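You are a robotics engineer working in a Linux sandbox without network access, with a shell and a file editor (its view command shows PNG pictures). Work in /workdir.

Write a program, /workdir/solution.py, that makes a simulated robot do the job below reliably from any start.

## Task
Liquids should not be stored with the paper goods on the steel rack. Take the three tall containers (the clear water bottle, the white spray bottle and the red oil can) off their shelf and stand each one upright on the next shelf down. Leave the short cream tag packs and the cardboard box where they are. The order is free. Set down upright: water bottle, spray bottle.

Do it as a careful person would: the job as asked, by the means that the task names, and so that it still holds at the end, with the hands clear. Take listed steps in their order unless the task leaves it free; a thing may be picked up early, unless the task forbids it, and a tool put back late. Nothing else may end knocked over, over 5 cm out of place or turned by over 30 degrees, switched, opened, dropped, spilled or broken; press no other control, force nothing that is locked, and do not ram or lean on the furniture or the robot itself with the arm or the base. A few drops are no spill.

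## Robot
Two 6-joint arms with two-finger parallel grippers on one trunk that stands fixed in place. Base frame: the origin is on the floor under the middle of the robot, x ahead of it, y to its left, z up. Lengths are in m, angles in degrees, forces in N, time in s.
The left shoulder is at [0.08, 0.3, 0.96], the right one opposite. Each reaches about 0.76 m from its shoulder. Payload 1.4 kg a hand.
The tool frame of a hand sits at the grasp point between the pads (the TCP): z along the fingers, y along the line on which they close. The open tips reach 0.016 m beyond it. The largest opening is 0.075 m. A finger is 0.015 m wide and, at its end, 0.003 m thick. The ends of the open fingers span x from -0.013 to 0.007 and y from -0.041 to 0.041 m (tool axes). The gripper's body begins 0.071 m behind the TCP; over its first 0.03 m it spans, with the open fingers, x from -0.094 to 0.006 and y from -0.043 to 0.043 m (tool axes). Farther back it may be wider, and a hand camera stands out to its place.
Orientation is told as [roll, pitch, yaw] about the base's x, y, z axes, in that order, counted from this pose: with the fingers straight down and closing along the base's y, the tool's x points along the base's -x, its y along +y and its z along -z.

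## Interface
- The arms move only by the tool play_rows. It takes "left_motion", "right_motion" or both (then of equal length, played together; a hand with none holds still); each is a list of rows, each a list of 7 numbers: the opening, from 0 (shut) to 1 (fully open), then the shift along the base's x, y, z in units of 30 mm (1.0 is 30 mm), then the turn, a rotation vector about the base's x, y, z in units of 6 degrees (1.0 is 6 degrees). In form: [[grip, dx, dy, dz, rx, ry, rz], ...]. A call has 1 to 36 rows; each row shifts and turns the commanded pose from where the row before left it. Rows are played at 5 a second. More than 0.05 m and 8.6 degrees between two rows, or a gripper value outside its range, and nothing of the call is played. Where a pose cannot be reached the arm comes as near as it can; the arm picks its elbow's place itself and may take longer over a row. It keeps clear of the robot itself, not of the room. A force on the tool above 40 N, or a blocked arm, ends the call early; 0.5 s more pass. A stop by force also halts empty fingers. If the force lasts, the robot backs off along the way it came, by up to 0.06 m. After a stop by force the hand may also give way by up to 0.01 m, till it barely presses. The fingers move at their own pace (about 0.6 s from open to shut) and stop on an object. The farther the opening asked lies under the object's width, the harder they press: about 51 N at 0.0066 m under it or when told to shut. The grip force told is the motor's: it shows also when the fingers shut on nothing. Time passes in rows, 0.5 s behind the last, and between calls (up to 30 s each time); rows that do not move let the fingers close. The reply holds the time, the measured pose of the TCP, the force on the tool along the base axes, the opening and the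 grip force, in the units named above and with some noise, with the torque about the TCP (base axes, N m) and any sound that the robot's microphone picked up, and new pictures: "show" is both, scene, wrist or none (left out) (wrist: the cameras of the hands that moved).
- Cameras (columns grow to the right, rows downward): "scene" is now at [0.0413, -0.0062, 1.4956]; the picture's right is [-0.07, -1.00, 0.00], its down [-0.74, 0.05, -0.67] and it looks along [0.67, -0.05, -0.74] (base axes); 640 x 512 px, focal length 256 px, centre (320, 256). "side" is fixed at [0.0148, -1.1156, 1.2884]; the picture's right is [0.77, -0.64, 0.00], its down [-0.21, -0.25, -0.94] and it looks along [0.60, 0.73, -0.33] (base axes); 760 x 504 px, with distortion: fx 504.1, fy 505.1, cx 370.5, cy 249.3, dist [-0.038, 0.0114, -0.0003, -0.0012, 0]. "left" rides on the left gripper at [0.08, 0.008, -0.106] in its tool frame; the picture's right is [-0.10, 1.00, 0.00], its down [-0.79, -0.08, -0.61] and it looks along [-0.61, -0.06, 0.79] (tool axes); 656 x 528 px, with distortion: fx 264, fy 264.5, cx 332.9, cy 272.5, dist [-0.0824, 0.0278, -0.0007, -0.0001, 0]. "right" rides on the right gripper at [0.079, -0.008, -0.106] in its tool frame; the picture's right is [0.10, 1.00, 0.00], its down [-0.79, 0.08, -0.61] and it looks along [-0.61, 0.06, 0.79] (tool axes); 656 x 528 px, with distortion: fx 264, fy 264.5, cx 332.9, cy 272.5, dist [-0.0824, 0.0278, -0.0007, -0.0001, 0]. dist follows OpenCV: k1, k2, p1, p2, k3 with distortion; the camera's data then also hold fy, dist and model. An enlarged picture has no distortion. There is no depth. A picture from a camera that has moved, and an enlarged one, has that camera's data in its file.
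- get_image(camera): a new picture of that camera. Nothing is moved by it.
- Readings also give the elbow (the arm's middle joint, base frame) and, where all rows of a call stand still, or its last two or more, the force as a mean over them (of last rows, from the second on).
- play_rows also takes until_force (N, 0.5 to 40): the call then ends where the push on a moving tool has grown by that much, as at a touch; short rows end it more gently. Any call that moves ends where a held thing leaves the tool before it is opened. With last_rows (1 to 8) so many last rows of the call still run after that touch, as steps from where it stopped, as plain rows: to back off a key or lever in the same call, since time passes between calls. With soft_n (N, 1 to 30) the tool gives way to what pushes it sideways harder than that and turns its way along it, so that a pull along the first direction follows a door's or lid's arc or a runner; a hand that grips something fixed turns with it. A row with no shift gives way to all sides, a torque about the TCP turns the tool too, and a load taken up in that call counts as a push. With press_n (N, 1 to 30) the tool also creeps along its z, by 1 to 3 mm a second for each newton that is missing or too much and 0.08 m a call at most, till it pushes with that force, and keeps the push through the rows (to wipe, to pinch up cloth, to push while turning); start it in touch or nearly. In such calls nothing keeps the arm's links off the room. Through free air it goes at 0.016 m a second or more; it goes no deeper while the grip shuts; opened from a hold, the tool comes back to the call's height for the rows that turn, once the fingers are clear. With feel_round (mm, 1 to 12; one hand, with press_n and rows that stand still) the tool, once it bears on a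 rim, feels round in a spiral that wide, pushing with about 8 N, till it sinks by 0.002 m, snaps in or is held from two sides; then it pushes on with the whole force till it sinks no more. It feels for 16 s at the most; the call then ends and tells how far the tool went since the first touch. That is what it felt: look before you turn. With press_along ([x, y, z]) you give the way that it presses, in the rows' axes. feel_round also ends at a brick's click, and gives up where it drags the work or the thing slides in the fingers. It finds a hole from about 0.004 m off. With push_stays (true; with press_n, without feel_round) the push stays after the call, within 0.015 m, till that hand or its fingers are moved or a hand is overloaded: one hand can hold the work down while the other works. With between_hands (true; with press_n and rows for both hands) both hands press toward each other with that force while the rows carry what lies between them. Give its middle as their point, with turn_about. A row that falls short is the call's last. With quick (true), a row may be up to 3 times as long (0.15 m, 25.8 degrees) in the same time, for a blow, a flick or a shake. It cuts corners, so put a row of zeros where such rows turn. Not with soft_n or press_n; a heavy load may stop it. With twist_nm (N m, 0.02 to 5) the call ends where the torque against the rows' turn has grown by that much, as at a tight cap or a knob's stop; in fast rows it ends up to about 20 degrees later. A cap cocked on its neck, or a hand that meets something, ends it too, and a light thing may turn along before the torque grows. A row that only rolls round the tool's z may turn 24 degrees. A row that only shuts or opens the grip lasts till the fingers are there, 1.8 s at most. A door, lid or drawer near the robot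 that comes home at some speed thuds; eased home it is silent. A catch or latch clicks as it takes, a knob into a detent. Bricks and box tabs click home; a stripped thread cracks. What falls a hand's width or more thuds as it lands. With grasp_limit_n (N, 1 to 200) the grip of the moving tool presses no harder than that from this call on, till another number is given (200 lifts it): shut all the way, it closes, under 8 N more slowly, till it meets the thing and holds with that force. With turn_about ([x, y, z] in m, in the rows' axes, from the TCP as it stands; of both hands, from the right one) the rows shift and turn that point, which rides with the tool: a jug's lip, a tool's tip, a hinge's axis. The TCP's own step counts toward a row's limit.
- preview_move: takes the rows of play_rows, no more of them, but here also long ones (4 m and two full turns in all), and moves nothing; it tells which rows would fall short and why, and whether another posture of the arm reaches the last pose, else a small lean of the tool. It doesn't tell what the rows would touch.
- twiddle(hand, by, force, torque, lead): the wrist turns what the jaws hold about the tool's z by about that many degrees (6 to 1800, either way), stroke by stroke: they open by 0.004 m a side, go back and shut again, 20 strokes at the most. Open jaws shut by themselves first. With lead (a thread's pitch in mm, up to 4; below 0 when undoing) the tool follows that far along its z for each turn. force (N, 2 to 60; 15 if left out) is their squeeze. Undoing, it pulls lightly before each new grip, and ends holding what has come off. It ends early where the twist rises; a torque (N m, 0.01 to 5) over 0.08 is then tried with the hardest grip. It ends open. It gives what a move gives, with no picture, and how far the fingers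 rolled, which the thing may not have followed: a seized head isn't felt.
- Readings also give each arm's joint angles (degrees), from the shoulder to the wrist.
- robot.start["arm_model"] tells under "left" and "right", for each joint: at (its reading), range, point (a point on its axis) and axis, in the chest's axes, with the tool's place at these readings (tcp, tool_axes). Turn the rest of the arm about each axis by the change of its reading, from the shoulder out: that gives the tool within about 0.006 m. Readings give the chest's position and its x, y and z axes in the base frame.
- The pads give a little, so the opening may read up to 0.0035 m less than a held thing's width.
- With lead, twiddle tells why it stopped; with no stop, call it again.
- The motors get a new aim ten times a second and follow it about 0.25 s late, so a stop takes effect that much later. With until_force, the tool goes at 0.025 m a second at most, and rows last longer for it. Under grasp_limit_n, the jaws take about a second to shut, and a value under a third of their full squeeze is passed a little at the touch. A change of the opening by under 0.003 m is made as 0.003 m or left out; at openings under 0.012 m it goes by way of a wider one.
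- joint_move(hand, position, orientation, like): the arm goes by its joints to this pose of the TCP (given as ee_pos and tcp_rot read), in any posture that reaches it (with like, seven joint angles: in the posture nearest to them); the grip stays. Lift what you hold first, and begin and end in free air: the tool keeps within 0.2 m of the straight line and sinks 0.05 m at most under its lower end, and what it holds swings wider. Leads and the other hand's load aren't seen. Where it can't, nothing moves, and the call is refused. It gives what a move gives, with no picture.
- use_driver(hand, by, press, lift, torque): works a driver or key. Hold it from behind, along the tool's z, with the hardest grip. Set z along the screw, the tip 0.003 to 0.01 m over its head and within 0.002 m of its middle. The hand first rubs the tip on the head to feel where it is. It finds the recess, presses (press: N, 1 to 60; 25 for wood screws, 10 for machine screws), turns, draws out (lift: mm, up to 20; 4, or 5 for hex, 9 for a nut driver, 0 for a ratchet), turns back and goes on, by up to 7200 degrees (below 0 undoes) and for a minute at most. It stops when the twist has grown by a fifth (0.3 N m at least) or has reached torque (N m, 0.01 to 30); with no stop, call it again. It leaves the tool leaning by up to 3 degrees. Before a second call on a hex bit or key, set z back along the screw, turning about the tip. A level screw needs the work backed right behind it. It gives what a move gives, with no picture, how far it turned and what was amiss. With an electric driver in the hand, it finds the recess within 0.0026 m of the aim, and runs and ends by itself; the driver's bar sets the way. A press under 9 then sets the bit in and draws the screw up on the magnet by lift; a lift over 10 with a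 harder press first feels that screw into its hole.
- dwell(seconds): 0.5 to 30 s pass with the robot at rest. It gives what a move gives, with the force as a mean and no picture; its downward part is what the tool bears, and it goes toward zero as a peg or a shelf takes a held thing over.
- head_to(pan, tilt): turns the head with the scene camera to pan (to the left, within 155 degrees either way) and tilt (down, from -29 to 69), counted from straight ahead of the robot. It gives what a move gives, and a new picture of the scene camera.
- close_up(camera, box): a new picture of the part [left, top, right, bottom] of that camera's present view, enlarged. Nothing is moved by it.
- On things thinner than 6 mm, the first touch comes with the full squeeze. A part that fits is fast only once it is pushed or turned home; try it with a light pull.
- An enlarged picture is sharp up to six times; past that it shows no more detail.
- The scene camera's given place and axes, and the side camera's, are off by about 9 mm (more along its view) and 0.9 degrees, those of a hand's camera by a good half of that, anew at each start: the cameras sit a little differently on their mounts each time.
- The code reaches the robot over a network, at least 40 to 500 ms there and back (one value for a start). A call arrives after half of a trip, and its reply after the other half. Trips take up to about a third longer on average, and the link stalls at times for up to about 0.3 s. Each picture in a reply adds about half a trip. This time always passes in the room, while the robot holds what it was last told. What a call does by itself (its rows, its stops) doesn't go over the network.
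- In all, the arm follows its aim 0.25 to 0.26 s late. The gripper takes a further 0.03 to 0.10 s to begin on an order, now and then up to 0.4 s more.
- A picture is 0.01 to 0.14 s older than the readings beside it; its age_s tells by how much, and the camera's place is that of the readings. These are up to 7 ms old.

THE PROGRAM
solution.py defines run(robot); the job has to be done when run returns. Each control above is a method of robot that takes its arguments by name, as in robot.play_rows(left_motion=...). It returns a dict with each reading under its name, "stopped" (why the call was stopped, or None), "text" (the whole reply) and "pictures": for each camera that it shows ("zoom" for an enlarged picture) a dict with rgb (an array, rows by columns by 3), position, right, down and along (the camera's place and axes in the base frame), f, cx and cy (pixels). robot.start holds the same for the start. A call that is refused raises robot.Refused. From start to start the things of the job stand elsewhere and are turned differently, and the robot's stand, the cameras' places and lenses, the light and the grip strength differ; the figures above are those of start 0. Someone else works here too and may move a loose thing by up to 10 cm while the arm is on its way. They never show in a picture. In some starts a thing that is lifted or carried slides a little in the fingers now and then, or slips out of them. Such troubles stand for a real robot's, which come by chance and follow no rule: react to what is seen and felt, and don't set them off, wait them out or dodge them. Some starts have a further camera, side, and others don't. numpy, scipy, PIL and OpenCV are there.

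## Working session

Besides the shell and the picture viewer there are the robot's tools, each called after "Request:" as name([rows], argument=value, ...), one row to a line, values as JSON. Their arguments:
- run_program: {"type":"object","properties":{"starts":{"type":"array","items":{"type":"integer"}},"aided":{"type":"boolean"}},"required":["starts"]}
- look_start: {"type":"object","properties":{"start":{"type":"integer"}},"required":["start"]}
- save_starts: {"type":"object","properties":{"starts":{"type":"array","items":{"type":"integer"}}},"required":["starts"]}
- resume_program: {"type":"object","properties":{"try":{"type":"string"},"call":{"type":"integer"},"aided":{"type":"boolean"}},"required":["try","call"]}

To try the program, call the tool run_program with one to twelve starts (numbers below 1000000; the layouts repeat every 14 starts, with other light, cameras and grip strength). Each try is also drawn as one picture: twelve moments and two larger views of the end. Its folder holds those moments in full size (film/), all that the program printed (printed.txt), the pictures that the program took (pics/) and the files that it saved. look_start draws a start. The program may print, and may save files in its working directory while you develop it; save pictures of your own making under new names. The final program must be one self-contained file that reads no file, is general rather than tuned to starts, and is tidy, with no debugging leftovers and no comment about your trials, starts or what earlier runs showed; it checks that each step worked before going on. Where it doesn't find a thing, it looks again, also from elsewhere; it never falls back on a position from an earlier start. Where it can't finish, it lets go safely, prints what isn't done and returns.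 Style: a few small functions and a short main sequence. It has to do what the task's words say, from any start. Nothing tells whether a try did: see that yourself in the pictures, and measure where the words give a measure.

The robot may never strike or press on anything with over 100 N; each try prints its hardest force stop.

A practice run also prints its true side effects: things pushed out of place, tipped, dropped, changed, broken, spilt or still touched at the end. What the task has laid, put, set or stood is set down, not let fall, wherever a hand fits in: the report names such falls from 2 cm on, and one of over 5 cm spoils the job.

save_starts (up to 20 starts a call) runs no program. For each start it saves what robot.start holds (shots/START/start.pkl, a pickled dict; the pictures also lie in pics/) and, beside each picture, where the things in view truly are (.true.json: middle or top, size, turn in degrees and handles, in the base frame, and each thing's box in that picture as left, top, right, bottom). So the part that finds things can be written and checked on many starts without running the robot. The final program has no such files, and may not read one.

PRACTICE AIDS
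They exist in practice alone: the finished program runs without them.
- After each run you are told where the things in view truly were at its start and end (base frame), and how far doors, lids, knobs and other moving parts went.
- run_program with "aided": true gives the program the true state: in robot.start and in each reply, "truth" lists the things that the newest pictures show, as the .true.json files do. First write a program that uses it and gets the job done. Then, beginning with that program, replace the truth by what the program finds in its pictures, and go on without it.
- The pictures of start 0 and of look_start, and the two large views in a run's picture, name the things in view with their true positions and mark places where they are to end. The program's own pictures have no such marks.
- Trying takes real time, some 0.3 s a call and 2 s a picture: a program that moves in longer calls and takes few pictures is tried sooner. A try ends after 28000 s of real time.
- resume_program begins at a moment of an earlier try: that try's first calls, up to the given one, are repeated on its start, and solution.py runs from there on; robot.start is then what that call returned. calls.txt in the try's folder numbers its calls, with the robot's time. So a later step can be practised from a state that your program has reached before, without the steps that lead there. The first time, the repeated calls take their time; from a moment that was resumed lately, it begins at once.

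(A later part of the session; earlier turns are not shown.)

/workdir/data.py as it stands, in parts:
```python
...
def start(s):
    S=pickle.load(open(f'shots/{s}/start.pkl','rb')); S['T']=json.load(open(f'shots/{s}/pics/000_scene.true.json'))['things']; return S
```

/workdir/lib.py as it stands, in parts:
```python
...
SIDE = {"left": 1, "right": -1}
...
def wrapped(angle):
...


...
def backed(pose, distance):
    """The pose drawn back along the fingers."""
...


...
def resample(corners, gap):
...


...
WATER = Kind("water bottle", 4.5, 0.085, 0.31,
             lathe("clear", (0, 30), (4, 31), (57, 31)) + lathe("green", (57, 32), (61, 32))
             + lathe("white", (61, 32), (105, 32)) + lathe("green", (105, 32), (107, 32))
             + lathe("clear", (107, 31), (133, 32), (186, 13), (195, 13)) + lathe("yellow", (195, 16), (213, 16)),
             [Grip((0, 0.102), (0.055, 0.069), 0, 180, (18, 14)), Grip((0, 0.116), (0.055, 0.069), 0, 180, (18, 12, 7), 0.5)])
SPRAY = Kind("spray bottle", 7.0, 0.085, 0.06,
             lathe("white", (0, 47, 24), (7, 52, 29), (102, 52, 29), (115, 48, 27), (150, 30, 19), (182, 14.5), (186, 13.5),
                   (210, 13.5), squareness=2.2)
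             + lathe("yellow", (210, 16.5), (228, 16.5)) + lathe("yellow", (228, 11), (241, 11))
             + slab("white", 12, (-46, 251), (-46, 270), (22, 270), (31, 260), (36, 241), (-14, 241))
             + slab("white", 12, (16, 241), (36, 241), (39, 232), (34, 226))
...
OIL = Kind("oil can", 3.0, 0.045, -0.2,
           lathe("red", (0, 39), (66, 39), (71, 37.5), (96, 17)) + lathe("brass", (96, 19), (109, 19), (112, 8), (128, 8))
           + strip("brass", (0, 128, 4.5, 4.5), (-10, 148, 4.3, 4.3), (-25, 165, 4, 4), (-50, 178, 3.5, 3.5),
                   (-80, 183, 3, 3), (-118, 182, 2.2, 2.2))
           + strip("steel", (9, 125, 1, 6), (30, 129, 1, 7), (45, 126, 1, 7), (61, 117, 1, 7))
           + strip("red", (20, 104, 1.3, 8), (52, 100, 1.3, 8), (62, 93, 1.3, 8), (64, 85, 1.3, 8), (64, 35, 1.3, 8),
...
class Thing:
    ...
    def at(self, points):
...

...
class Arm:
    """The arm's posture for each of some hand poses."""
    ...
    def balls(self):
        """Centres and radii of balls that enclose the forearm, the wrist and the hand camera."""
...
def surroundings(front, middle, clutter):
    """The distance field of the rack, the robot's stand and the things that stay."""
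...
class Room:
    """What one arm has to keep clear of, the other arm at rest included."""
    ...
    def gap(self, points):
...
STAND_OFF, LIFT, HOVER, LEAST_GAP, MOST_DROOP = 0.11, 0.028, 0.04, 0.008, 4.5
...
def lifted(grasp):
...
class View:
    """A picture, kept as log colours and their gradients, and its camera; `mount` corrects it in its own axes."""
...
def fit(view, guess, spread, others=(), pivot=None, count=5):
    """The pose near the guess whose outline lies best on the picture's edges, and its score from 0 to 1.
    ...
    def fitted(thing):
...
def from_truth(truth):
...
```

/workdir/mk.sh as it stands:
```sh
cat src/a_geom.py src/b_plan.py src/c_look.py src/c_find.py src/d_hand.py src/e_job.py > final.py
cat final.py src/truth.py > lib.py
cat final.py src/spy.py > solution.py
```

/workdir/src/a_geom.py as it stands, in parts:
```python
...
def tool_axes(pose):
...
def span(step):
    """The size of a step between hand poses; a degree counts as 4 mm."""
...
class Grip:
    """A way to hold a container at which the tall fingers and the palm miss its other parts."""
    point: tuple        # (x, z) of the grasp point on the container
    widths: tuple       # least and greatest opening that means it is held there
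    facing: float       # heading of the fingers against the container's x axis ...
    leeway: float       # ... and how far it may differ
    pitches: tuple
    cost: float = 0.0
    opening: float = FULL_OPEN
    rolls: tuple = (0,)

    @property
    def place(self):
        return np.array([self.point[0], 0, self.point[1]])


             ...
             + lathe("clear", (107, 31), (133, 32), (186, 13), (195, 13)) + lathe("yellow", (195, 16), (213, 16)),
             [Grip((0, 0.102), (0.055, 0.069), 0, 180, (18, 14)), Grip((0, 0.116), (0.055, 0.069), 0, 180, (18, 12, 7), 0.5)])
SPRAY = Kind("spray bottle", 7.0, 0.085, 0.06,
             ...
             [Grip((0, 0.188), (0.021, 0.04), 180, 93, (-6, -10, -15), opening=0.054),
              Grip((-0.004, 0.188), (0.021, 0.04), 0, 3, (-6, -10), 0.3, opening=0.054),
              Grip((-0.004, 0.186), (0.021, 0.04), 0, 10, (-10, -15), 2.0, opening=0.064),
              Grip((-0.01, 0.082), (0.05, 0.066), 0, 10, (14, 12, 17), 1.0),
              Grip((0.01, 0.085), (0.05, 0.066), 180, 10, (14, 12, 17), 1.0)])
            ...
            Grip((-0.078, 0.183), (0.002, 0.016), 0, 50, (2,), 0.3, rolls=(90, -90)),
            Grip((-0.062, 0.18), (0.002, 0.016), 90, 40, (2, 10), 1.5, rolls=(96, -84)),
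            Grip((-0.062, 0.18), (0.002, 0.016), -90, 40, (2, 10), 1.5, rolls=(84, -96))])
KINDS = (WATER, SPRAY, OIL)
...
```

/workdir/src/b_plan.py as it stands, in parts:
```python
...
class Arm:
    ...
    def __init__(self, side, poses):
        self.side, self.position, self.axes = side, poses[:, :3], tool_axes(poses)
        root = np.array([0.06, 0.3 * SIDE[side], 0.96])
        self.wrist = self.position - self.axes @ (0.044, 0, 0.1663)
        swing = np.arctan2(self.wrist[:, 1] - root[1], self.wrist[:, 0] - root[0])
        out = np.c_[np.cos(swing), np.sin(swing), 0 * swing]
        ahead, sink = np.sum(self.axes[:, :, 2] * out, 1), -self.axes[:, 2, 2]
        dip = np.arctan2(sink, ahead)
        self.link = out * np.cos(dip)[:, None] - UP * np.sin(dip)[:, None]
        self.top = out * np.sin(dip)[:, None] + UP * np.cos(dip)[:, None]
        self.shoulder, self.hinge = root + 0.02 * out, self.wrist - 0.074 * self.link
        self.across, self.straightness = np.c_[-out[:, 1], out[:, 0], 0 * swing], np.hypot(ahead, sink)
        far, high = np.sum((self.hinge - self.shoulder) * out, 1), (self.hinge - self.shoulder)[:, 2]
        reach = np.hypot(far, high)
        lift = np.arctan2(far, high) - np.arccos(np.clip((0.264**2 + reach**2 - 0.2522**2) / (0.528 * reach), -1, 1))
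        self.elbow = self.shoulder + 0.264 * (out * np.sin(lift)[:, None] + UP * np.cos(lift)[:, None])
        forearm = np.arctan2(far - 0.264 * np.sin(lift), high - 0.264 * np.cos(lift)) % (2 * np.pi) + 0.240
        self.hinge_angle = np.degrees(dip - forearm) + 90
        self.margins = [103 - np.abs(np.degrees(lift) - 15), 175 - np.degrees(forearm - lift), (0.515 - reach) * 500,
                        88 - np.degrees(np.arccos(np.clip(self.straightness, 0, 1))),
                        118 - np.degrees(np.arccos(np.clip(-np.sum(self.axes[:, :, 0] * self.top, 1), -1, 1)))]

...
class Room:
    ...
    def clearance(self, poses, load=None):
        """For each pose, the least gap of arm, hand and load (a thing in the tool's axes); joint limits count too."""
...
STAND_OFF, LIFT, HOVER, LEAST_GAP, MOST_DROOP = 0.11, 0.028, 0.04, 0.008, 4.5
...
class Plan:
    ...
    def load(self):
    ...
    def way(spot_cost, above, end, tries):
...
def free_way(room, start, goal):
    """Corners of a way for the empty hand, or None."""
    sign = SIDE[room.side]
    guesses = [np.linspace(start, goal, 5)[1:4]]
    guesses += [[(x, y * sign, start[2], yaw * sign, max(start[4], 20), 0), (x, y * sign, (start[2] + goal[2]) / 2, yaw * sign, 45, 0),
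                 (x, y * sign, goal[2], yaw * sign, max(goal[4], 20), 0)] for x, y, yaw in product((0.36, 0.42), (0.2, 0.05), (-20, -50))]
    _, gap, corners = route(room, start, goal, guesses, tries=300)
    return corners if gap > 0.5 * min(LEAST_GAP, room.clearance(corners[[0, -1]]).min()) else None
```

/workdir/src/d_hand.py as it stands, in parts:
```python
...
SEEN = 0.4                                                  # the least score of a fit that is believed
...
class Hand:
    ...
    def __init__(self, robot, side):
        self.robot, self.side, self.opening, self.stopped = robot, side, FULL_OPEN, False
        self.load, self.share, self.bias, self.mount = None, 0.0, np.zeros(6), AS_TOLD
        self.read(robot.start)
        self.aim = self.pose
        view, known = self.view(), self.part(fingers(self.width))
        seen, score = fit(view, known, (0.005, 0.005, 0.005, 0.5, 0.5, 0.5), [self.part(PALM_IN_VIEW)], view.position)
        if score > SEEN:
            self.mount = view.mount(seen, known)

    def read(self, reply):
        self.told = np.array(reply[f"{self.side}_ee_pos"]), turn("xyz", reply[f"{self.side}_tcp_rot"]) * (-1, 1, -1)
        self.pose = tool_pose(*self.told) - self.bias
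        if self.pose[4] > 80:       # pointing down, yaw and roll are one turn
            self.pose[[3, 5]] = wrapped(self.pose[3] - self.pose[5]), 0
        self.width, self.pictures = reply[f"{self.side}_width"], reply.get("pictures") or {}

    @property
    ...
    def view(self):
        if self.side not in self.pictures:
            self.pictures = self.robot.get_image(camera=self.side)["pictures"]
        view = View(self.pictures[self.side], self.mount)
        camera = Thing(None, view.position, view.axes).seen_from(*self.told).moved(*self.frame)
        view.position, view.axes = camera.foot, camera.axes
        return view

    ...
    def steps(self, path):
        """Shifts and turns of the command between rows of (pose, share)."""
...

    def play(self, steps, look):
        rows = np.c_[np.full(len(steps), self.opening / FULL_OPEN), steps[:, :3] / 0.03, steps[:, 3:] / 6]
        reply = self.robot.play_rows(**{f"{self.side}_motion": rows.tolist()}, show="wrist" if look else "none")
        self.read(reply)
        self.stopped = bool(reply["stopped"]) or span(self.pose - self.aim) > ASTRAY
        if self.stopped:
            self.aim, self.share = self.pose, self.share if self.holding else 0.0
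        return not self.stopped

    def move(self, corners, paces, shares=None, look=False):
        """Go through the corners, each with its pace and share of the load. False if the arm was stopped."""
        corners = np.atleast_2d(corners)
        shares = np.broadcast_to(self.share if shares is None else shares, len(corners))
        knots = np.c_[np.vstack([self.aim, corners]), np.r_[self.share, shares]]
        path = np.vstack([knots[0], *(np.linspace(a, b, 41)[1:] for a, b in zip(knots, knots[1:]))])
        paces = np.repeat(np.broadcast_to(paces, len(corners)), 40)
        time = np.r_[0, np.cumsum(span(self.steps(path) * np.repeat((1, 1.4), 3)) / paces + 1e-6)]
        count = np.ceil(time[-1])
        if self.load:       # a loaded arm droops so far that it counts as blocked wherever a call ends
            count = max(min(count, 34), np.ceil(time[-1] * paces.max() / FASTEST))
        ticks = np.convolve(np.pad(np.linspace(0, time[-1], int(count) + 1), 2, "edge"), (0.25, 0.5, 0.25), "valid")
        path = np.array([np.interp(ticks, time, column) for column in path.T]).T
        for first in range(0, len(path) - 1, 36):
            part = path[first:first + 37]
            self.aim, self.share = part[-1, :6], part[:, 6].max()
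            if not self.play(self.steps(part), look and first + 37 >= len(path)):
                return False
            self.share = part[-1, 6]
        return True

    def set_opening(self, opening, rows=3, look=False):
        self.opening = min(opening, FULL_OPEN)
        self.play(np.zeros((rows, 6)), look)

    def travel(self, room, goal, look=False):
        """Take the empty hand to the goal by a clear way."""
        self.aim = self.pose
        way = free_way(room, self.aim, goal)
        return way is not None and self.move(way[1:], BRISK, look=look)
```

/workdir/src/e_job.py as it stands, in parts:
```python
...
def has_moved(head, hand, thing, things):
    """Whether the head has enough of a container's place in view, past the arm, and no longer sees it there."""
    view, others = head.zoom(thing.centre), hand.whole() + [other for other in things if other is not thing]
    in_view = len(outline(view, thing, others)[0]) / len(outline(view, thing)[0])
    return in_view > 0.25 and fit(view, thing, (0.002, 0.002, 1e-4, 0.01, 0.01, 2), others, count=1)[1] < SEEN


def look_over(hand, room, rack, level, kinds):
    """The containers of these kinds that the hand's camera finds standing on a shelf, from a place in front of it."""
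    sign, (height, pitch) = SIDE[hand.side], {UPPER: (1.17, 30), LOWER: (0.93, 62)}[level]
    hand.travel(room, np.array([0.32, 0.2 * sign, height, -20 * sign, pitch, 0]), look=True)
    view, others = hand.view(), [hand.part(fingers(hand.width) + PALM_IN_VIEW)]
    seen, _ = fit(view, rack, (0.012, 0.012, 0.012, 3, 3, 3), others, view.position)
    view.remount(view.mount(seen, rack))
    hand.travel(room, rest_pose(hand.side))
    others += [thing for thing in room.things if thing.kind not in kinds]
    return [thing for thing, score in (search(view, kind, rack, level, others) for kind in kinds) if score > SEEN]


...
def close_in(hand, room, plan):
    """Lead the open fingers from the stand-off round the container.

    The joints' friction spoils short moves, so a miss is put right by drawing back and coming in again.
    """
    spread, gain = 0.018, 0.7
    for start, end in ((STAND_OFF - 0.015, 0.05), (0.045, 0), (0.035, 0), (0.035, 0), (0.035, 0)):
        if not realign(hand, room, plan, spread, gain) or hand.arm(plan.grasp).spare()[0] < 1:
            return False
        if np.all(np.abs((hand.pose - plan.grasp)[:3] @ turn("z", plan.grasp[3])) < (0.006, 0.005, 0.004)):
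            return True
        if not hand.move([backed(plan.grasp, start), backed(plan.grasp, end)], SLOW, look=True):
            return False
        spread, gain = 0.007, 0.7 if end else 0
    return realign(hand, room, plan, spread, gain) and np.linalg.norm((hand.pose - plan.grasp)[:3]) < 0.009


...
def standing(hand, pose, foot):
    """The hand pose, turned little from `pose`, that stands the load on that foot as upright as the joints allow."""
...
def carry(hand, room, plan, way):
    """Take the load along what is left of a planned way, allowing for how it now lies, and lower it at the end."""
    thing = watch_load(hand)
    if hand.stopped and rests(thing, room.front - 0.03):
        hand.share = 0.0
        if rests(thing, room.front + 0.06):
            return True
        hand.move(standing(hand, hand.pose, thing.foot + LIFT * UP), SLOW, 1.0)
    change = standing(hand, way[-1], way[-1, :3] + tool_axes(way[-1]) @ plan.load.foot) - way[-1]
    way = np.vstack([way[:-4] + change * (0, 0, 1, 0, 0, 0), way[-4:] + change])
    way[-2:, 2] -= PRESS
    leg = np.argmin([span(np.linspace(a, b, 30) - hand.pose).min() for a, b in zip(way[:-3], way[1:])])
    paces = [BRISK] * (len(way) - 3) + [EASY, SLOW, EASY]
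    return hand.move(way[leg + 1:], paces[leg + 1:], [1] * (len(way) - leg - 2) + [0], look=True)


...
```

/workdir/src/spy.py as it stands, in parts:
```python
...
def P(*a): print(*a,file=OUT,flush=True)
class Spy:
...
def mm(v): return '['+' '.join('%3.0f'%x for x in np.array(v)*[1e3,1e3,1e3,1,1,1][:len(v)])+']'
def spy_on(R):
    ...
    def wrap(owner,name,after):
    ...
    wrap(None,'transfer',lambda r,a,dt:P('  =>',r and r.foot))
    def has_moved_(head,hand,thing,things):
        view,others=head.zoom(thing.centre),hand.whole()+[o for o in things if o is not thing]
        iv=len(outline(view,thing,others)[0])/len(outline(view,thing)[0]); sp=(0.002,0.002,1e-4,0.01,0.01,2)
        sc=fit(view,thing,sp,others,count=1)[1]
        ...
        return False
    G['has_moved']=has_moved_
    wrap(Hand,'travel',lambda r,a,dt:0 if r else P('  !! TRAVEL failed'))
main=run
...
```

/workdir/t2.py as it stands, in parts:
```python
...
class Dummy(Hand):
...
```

Request:
resume_program(try="026_start123", call=68, aided=true)

```text
start 123: the program ran to its end; ended at 288 s after 14 calls; force stops 0; side effects: oil can is still touched; picture: runs/027_start123/film.png
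truly, at the start (base frame, m): water bottle middle [0.707, 0.054, 1.054], turned -80.0 degrees; fourth rack shelf top [0.715, -0.2, 0.524], turned -90.0 degrees; spray bottle middle [0.64, -0.118, 1.083], turned -16.0 degrees; oil can middle [0.625, -0.253, 1.041], turned 13.0 degrees; small tag pack middle [0.58, 0.228, 0.966], turned -4.0 degrees; extra large tag pack middle [0.58, -0.367, 0.966], turned 3.0 degrees; small tag pack middle [0.58, 0.143, 0.966], turned -3.0 degrees
truly, at the end (base frame, m): water bottle middle [0.653, 0.274, 0.63], turned -30.0 degrees; fourth rack shelf top [0.715, -0.2, 0.524], turned -90.0 degrees; spray bottle middle [0.662, -0.061, 0.659], turned -10.0 degrees; oil can middle [0.696, -0.238, 0.623], turned 117.0 degrees; spray bottle trigger middle [0.626, -0.055, 0.749], turned to -0.0 degrees (shut 0.0, open 20.0); large tag pack middle [0.8, -0.272, 0.966], turned -90.0 degrees; extra large tag pack middle [0.8, -0.372, 0.966], turned -90.0 degrees; small tag pack middle [0.58, 0.228, 0.966], turned -4.0 degrees; extra large tag pack middle [0.58, -0.367, 0.966], turned 3.0 degrees; large tag pack middle [0.8, -0.152, 0.966], turned -90.0 degrees; hand brush middle [0.59, -0.5, 0.563], turned -90.0 degrees; small tag pack middle [0.58, 0.143, 0.966], turned -3.0 degrees; medium tag pack middle [0.8, -0.032, 0.966], turned -90.0 degrees; dustpan middle [0.77, -0.55, 0.556], turned -90.0 degrees; packing carton middle [0.677, -0.582, 1.008], turned -90.0 degrees; masking tape middle [0.576, 0.292, 1.384], turned -76.0 degrees
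truly, parts that move: spray bottle trigger turns from 0 (shut) to 20 (open) degrees: -0 at the start, -0 to -0 on the way, -0 at the end
263.1 [0.7072, -0.272, 0.6462] [-9.7, 116.8, 0.0, 22.2, -36.0, 52.0, 78.5] [6.8, -1.7, -10.9] [([0.711, -0.242, 0.625], 9)]
264.5 [0.7265, -0.2764, 0.6957] [-9.7, 114.2, 0.0, 21.8, -41.5, 52.7, 80.2] [6.6, -2.1, -5.3] [([0.699, -0.239, 0.624], 8)]
265.9 [0.7279, -0.2767, 0.7002] [-9.7, 113.8, 0.0, 22.0, -42.2, 52.8, 80.7] [6.9, -2.1, -3.9] [([0.696, -0.237, 0.624], 7)]
267.2 [0.7279, -0.2768, 0.7002] [-9.7, 113.8, 0.0, 22.1, -42.2, 52.8, 80.7] [5.9, -1.3, -4.1] [([0.696, -0.238, 0.624], 7)]
268.7 [0.7278, -0.2768, 0.7001] [-9.7, 113.8, 0.0, 22.1, -42.2, 52.8, 80.7] [6.9, -0.3, -2.9] [([0.696, -0.238, 0.624], 7)]
270.3 [0.7278, -0.2769, 0.7] [-9.7, 113.8, 0.0, 22.2, -42.2, 52.8, 80.7] [5.7, -1.3, -3.7] [([0.696, -0.238, 0.624], 7)]
272.0 [0.7278, -0.2769, 0.7] [-9.7, 113.8, 0.0, 22.2, -42.2, 52.8, 80.7] [5.3, -0.8, -3.0] [([0.696, -0.238, 0.624], 7)]
273.7 [0.7278, -0.277, 0.6999] [-9.7, 113.8, 0.0, 22.2, -42.2, 52.8, 80.7] [6.5, -1.6, -4.2] [([0.696, -0.238, 0.623], 7)]
275.5 [0.7278, -0.277, 0.6998] [-9.7, 113.7, 0.0, 22.3, -42.2, 52.8, 80.7] [5.2, -0.3, -3.5] [([0.696, -0.238, 0.623], 7)]
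277.4 [0.7278, -0.277, 0.6998] [-9.7, 113.7, 0.0, 22.3, -42.2, 52.8, 80.7] [4.9, -0.9, -3.5] [([0.696, -0.238, 0.623], 7)]
279.2 [0.7278, -0.277, 0.6998] [-9.7, 113.7, 0.0, 22.3, -42.2, 52.8, 80.7] [3.8, -1.1, -2.6] [([0.696, -0.238, 0.623], 7)]
281.2 [0.7278, -0.2771, 0.6997] [-9.7, 113.7, 0.0, 22.4, -42.2, 52.8, 80.7] [5.0, -1.1, -3.8] [([0.696, -0.238, 0.623], 7)]
283.4 [0.7278, -0.2771, 0.6997] [-9.7, 113.7, 0.0, 22.4, -42.2, 52.8, 80.7] [4.8, 0.2, -2.9] [([0.696, -0.238, 0.623], 7)]
285.4 [0.7276, -0.2773, 0.6996] [-9.7, 113.7, 0.0, 22.4, -42.2, 52.8, 80.7] [3.5, -0.4, -2.7] [([0.696, -0.238, 0.623], 7)]
```

```bash
cd /workdir && python3 - <<'E'
import re
def sub(f,a,b,n=1):
    s=open(f).read(); assert s.count(a)>=1,(f,a); open(f,'w').write(s.replace(a,b))
H='src/d_hand.py'; J='src/e_job.py'; B='src/b_plan.py'; A='src/a_geom.py'
sub(H,'''        self.read(robot.start)
        self.aim = self.pose
''','''        self.read(robot.start)
        self.aim, self.picture = self.pose, robot.start["pictures"].get(side)
''')
sub(H,'''        self.width, self.pictures = reply[f"{self.side}_width"], reply.get("pictures") or {}
''','''        self.width, self.picture = reply[f"{self.side}_width"], None

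    def come_to_rest(self):
        """A stretched arm swings on for a moment after its move."""
        for _ in range(4):
            before = self.pose
            self.read(self.robot.dwell(seconds=0.5))
            if span(self.pose - before) < 0.004:
                return
''')
sub(H,'''        if self.side not in self.pictures:
            self.pictures = self.robot.get_image(camera=self.side)["pictures"]
        view = View(self.pictures[self.side], self.mount)
''','''        self.picture = self.picture or self.robot.get_image(camera=self.side)["pictures"][self.side]
        view = View(self.picture, self.mount)
''')
sub(H,'def play(self, steps, look):','def play(self, steps):')
sub(H,''', show="wrist" if look else "none")
        self.read(reply)
''',''', show="none")
        self.read(reply)
        self.come_to_rest()
''')
sub(H,'shares=None, look=False','shares=None')
sub(H,'self.play(self.steps(part), look and first + 37 >= len(path))','self.play(self.steps(part))')
sub(H,'rows=3, look=False','rows=3')
sub(H,'np.zeros((rows, 6)), look)','np.zeros((rows, 6)))')
sub(H,'room, goal, look=False','room, goal')
sub(H,'BRISK, look=look)','BRISK)')
sub(J,', look=True','')
# reach margin, start clearance
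sub(B,'(0.515 - reach) * 500','(0.509 - reach) * 550')
sub(B,'gap > 0.5 * min(LEAST_GAP, room.clearance(corners[[0, -1]]).min())','gap > min(LEAST_GAP, *room.clearance(corners[[0, -1]])) - 0.004')
# grips
sub(A,'''    rolls: tuple = (0,)
''','''    rolls: tuple = (0,)
    slack: float = 0.004    # how far the fingers may be off in height
''')
sub(A,'''[Grip((0, 0.102), (0.055, 0.069), 0, 180, (18, 14)), Grip((0, 0.116), (0.055, 0.069), 0, 180, (18, 12, 7), 0.5)])''',
'''[Grip((0, 0.102), (0.055, 0.069), 0, 180, (18, 14), slack=0.008),
              Grip((0, 0.116), (0.055, 0.069), 0, 180, (18, 12, 7), 0.5, slack=0.008)])''')
sub(A,'(14, 12, 17), 1.0)','(14, 12, 17), 1.0, slack=0.008)')
sub(A,'''            Grip((-0.062, 0.18), (0.002, 0.016), 90, 40, (2, 10), 1.5, rolls=(96, -84)),
            Grip((-0.062, 0.18), (0.002, 0.016), -90, 40, (2, 10), 1.5, rolls=(84, -96))])''',
'''            Grip((-0.07, 0.181), (0.002, 0.016), 75, 25, (2, 10), 2.0, rolls=(95, -85)),
            Grip((-0.07, 0.181), (0.002, 0.016), -75, 25, (2, 10), 2.0, rolls=(85, -95))])''')
sub(J,'< (0.006, 0.005, 0.004))','< (0.006, 0.005, plan.grip.slack))')
sub(J,'''    return in_view > 0.25 and fit(view, thing, (0.002, 0.002, 1e-4, 0.01, 0.01, 2), others, count=1)[1] < SEEN
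''','''    seen, score = fit(view, thing, (0.012, 0.012, 1e-4, 0.01, 0.01, 2), others, count=2)
    return in_view > 0.15 and (score < SEEN or np.linalg.norm(seen.foot - thing.foot) > 0.012)
''')
sub(J,'''    change = standing(hand, way[-1], way[-1, :3] + tool_axes(way[-1]) @ plan.load.foot) - way[-1]
''','''    change = (standing(hand, way[-1], way[-1, :3] + tool_axes(way[-1]) @ plan.load.foot) - way[-1]) * (0, 0, 1, 1, 1, 1)
''')
S='src/spy.py'
s=open(S).read(); i=s.index('    def has_moved_'); j=s.index("    wrap(Hand,'travel'")
s=s[:i]+'''    def fitted(r,a,dt):
        if sys._getframe(2).f_code.co_name=='has_moved': P('  still %d %-12s in view %.2f sc %.2f'%(R.n,r[0].kind.name,sys._getframe(2).f_locals['in_view'],r[1]),mm(r[0].foot-a[1].foot))
    wrap(None,'fit',fitted)
    wrap(None,'has_moved',lambda r,a,dt:P('  !! HAS MOVED',a[2].kind.name) if r else 0)
'''+s[j:]
open(S,'w').write(s)
E
sh mk.sh; export OMP_NUM_THREADS=1; python3 t2.py 2 0 1 2 3 4 5 6 > o1.txt & python3 t2.py 2 7 8 9 10 11 12 13; wait; cat o1.txt;  (python3 t11.py 0 100 > o1.txt &) ; python3 t11.py 100 200; sleep 10; cat o1.txt
```

```text
 7 pitch  2  4 Wl0 1.0 g28 s10 0.59 0.27 | Ol1 1.6 g28 s10 0.66 -0.18 | Sl0 3.7 g28 s9 0.59 0.03  20s
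 8 pitch -2 -7 Wl0 1.1 g28 s10 0.62 0.30 | Ol1 3.4 g28 s11 0.69 -0.18 | Sr0 6.1 g19 s9 0.59 0.18  20s
 9 pitch -3 -3 Wl0 0.9 g28 s9 0.62 0.30 | Or0 1.2 g28 s11 0.59 -0.18 | Sr1 4.3 g28 s9 0.59 0.03  20s
10 pitch -3  4 Wl0 1.2 g28 s24 0.62 0.30 | Or0 1.1 g28 s13 0.62 -0.15 | Sl1 5.8 g19 s9 0.62 0.03  20s
11 pitch -6  3 Or1 1.1 g28 s10 0.62 -0.21 | Wl1 1.9 g28 s10 0.62 0.30 | Sr1 2.5 g28 s9 0.59 0.12  22s
12 pitch -2  2 Wl0 1.0 g28 s11 0.62 0.30 | Or0 1.1 g28 s15 0.59 -0.18 | Sr1 2.3 g28 s9 0.59 0.03  21s
13 pitch -1  7 Sl0 3.3 g28 s9 0.59 -0.03 | Wl0 1.1 g28 s17 0.62 0.30 | Or0 2.6 g21 s5 0.59 -0.21  17s
 0 pitch  1 -5 Wl0 1.1 g28 s9 0.62 0.30 | Sl1 2.6 g28 s9 0.59 0.03 | Ol1 3.1 g20 s9 0.66 -0.15  20s
 1 pitch  7  0 Wl0 0.8 g28 s10 0.62 0.30 | Ol1 1.8 g28 s12 0.62 -0.12 | Sl2 11.0 g9 s2 0.66 0.06  16s
 2 pitch  8  3 Wl0 0.8 g28 s19 0.62 0.30 | Sl0 1.6 g28 s10 0.59 0.00 | Or0 1.0 g28 s13 0.59 -0.21  18s
 3 pitch  0 -5 Wl0 1.2 g28 s14 0.66 0.24 | Sl0 3.1 g28 s9 0.59 -0.06 | Ol1 6.5 g21 s6 0.72 -0.06  18s
 4 pitch  2  1 Wl0 1.1 g28 s10 0.62 0.30 | Sl0 2.6 g28 s9 0.59 0.00 | Or1 3.0 g28 s9 0.59 -0.18  19s
 5 pitch -1  2 Or0 1.0 g28 s22 0.59 -0.18 | Sr0 2.1 g28 s9 0.59 0.09 | Wl0 1.4 g28 s10 0.69 0.27  17s
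 6 pitch  2 -7 Sl0 2.4 g28 s9 0.59 -0.03 | Wl0 1.0 g28 s13 0.62 0.30 | Ol1 4.3 g21 s10 0.62 -0.18  20s
102    cost 3.5 s left 2 [0.707 0.126] 24 [ 14.438 -15.      0.   ]
122    cost 3.2 w left 0 [0.714 0.184] -108 [ 1.854 18.     0.   ]
154    cost 5.3 s left 2 [0.702 0.087] -60 [-50.482 -15.      0.   ]
176    cost 3.8 o right 0 [ 0.68  -0.134] -125 [42.922 20.     0.   ]
181    cost 4.0 s left 2 [0.705 0.076] -59 [-48.82 -10.     0.  ]
182 NONE -0.15 [('o', array([ 0.695, -0.143]), -124)] {'left': array([-6.,  1., -2.]), 'right': array([ 27., -30.,   5.])}
bad 1
15 NONE -0.15 [('o', array([ 0.699, -0.081]), -125)] {'left': array([ 15., -62.,   9.]), 'right': array([  4., -13.,   1.])}
21 NONE -0.1 [('o', array([ 0.688, -0.075]), -120)] {'left': array([ 10., -22.,   4.]), 'right': array([ 31., -29.,   7.])}
52    cost 3.8 w left 1 [0.694 0.273] -15 [-8.961 12.     0.   ]
89    cost 3.7 o left 2 [ 0.698 -0.047] -123 [-42.664   2.     95.   ]
bad 2
```

```bash
cd /workdir && cat > m2.py <<'E'
from t2 import *
st=int(sys.argv[1]); kind={'s':SPRAY,'o':OIL,'w':WATER}[sys.argv[2]]
front,mid,things,cl=from_truth(json.load(open(f'shots/{st}/pics/000_scene.true.json'))['things'])
F=surroundings(front,mid,cl); thing=[t for t in things if t.kind is kind][0]
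for side in SIDE:
  room=Room(Dummy(side,np.zeros(6)),front,F,())
  for gi,grip in enumerate(kind.grips):
    for off in sorted({-grip.leeway,0,grip.leeway}):
      for pitch in grip.pitches:
        yaw=wrapped(thing.yaw+grip.facing+off)
        if abs(yaw)>85: continue
        g=np.r_[thing.at(grip.place),yaw,pitch,grip.rolls[0]]
        P=resample([backed(g,STAND_OFF),g,lifted(g)],.02); a=Arm(side,P); c,r=a.balls()
        gb=room.gap(c)-r
        print(side,gi,'yaw %4.0f pitch %3.0f'%(yaw,pitch),'cl %3.0f'%(1e3*room.clearance(P).min()),'balls %3.0f (#%d)'%(1e3*gb.min(),gb.min(0).argmin()),'margins',np.min(a.margins,1).round(0),'hinge %.0f'%np.abs(a.hinge_angle).max())
E
python3 m2.py 1 s
```

```text
left 0 yaw  -58 pitch  -6 cl -13 balls  20 (#6) margins [ 57. 102.  -3.  25. 106.] hinge 34
left 0 yaw  -58 pitch -10 cl   3 balls  19 (#17) margins [61. 99.  1. 26. 99.] hinge 48
left 0 yaw  -58 pitch -15 cl   6 balls   6 (#17) margins [60. 97.  4. 29. 91.] hinge 63
left 1 yaw   26 pitch  -6 cl -11 balls  47 (#10) margins [ 58. 103.  -3.  24. 106.] hinge 35
left 1 yaw   26 pitch -10 cl   4 balls  44 (#17) margins [61. 99.  1. 25. 98.] hinge 49
left 1 yaw   29 pitch  -6 cl -26 balls  47 (#10) margins [ 51. 109.  -7.  21. 103.] hinge 35
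left 1 yaw   29 pitch -10 cl -11 balls  44 (#17) margins [ 55. 105.  -3.  22.  95.] hinge 50
left 1 yaw   32 pitch  -6 cl -42 balls  47 (#10) margins [ 49. 115. -10.  17. 101.] hinge 35
left 1 yaw   32 pitch -10 cl -28 balls  44 (#17) margins [ 48. 112.  -7.  19.  90.] hinge 51
left 2 yaw   19 pitch -10 cl  37 balls  37 (#17) margins [ 68.  88.  10.  34. 104.] hinge 48
left 2 yaw   19 pitch -15 cl  23 balls  23 (#17) margins [67. 86. 14. 35. 97.] hinge 62
left 2 yaw   29 pitch -10 cl -10 balls  37 (#17) margins [ 56. 105.  -2.  22.  95.] hinge 50
left 2 yaw   29 pitch -15 cl   2 balls  23 (#17) margins [ 56. 104.   0.  24.  85.] hinge 66
left 2 yaw   39 pitch -10 cl -69 balls  37 (#17) margins [ 44. 142. -17.  12.  75.] hinge 55
left 2 yaw   39 pitch -15 cl -66 balls  23 (#17) margins [ 40. 149. -16.  16.  64.] hinge 66
left 3 yaw   19 pitch  14 cl   2 balls   2 (#17) margins [ 63. 103.   2.  36. 100.] hinge 18
left 3 yaw   19 pitch  12 cl   2 balls   2 (#17) margins [ 64.  99.   5.  35. 102.] hinge 12
left 3 yaw   19 pitch  17 cl -15 balls   9 (#17) margins [ 55. 110.  -4.  38.  97.] hinge 32
left 3 yaw   29 pitch  14 cl -48 balls   2 (#17) margins [ 48. 129. -12.  25.  89.] hinge 35
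left 3 yaw   29 pitch  12 cl -34 balls   2 (#17) margins [ 48. 122.  -8.  24.  92.] hinge 31
left 3 yaw   29 pitch  17 cl -70 balls   9 (#17) margins [ 50. 142. -17.  27.  85.] hinge 43
left 3 yaw   39 pitch  14 cl -119 balls   2 (#17) margins [ 48. 161. -30.  16.  70.] hinge 61
left 3 yaw   39 pitch  12 cl -104 balls   2 (#17) margins [ 48. 161. -26.  15.  73.] hinge 57
left 3 yaw   39 pitch  17 cl -142 balls   9 (#17) margins [ 49. 161. -36.  19.  66.] hinge 67
right 0 yaw  -58 pitch  -6 cl -831 balls  27 (#6) margins [  39.  161. -208.   12.  -46.] hinge 166
right 0 yaw  -58 pitch -10 cl -808 balls  20 (#6) margins [  37.  161. -202.   14.  -37.] hinge 157
right 0 yaw  -58 pitch -15 cl -779 balls  17 (#17) margins [  35.  161. -195.   18.  -26.] hinge 149
right 1 yaw   26 pitch  -6 cl -75 balls  47 (#10) margins [ 49.  96. -19.  78. 117.] hinge 28
right 1 yaw   26 pitch -10 cl -59 balls  44 (#17) margins [ 47.  93. -15.  79. 116.] hinge 37
right 1 yaw   29 pitch  -6 cl -73 balls  47 (#10) margins [ 49.  96. -18.  83. 117.] hinge 28
right 1 yaw   29 pitch -10 cl -57 balls  44 (#17) margins [ 47.  92. -14.  83. 117.] hinge 37
right 1 yaw   32 pitch  -6 cl -72 balls  47 (#10) margins [ 49.  96. -18.  88. 118.] hinge 28
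right 1 yaw   32 pitch -10 cl -56 balls  44 (#17) margins [ 47.  92. -14.  88. 118.] hinge 37
right 2 yaw   19 pitch -10 cl -67 balls  37 (#17) margins [ 47.  96. -17.  68. 114.] hinge 37
right 2 yaw   19 pitch -15 cl -51 balls  23 (#17) margins [ 45.  93. -13.  68. 113.] hinge 48
right 2 yaw   29 pitch -10 cl -55 balls  37 (#17) margins [ 47.  92. -14.  83. 117.] hinge 38
right 2 yaw   29 pitch -15 cl -40 balls  23 (#17) margins [ 45.  89. -10.  83. 117.] hinge 48
right 2 yaw   39 pitch -10 cl -58 balls  37 (#17) margins [ 47.  93. -14.  77. 116.] hinge 38
right 2 yaw   39 pitch -15 cl -42 balls  23 (#17) margins [ 45.  90. -11.  78. 115.] hinge 48
right 3 yaw   19 pitch  14 cl -94 balls   2 (#17) margins [ 46. 110. -24.  69. 113.] hinge 22
right 3 yaw   19 pitch  12 cl -81 balls   2 (#17) margins [ 45. 106. -20.  69. 114.] hinge 19
right 3 yaw   19 pitch  17 cl -115 balls   9 (#17) margins [ 47. 118. -29.  69. 112.] hinge 27
right 3 yaw   29 pitch  14 cl -83 balls   2 (#17) margins [ 46. 106. -21.  83. 117.] hinge 22
right 3 yaw   29 pitch  12 cl -70 balls   2 (#17) margins [ 46. 101. -18.  83. 117.] hinge 19
right 3 yaw   29 pitch  17 cl -104 balls   9 (#17) margins [ 47. 113. -26.  84. 117.] hinge 26
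right 3 yaw   39 pitch  14 cl -86 balls   2 (#17) margins [ 46. 107. -21.  78. 115.] hinge 22
right 3 yaw   39 pitch  12 cl -73 balls   2 (#17) margins [ 46. 102. -18.  78. 116.] hinge 19
right 3 yaw   39 pitch  17 cl -107 balls   9 (#17) margins [ 47. 114. -27.  78. 115.] hinge 26
```

```bash
cd /workdir && python3 - <<'E'
def sub(f,a,b,n=1):
    s=open(f).read(); assert s.count(a)>=1,(f,a); open(f,'w').write(s.replace(a,b))
A='src/a_geom.py'
sub(A,'''              Grip((-0.004, 0.188), (0.021, 0.04), 0, 3, (-6, -10), 0.3, opening=0.054),
              Grip((-0.004, 0.186), (0.021, 0.04), 0, 10, (-10, -15), 2.0, opening=0.064),
''','''              Grip((-0.004, 0.188), (0.021, 0.04), 0, 8, (-6, -10), 0.3, opening=0.064),
              Grip((-0.004, 0.186), (0.021, 0.04), 0, 17, (-10, -13), 2.0, opening=0.07),
''')
E
sh mk.sh; export OMP_NUM_THREADS=1; (for s in 1 2 3 4; do python3 t2.py $s 1; done > o1.txt) & for s in 5 6 7 8; do python3 t2.py $s 1; done; wait; cat o1.txt
```

```text
 1 pitch -3 -2 Wl0 1.1 g28 s15 0.62 0.27 | Or2 3.9 g28 s10 0.69 -0.12 | Sl1 11.7 g8 s6 0.59 -0.06  15s
 1 pitch  1  2 Wl0 1.1 g28 s10 0.62 0.30 | Or1 1.8 g28 s10 0.62 -0.15 | Sl1 5.7 g21 s5 0.62 0.00  16s
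 1 pitch  3 -3 Wl0 1.0 g28 s10 0.62 0.30 | Ol1 1.7 g28 s10 0.62 -0.18 | Sl1 6.0 g22 s8 0.62 0.03  15s
 1 pitch -2 -0 Wl0 0.9 g28 s16 0.62 0.30 | Or2 3.2 g28 s10 0.66 -0.18 | Sl1 7.5 g26 s8 0.66 0.00  17s
 1 pitch -2  2 Wl0 0.9 g28 s15 0.62 0.30 | Or1 1.9 g28 s10 0.62 -0.12 | Sl1 6.3 g19 s9 0.66 0.03  16s
 1 pitch  7  0 Wl0 0.8 g28 s10 0.62 0.30 | Ol1 1.8 g28 s12 0.62 -0.12 | Sl2 8.2 g17 s9 0.62 0.09  15s
 1 pitch -0 -5 Wl0 1.4 g28 s10 0.62 0.24 | Ol1 3.4 g28 s10 0.66 -0.12 | Sl1 8.0 g19 s9 0.62 0.12  16s
 1 pitch -5  4 Wl0 0.9 g28 s11 0.62 0.30 | Or2 2.9 g28 s10 0.59 -0.18 | Sl1 9.6 g15 s5 0.62 -0.06  15s
```

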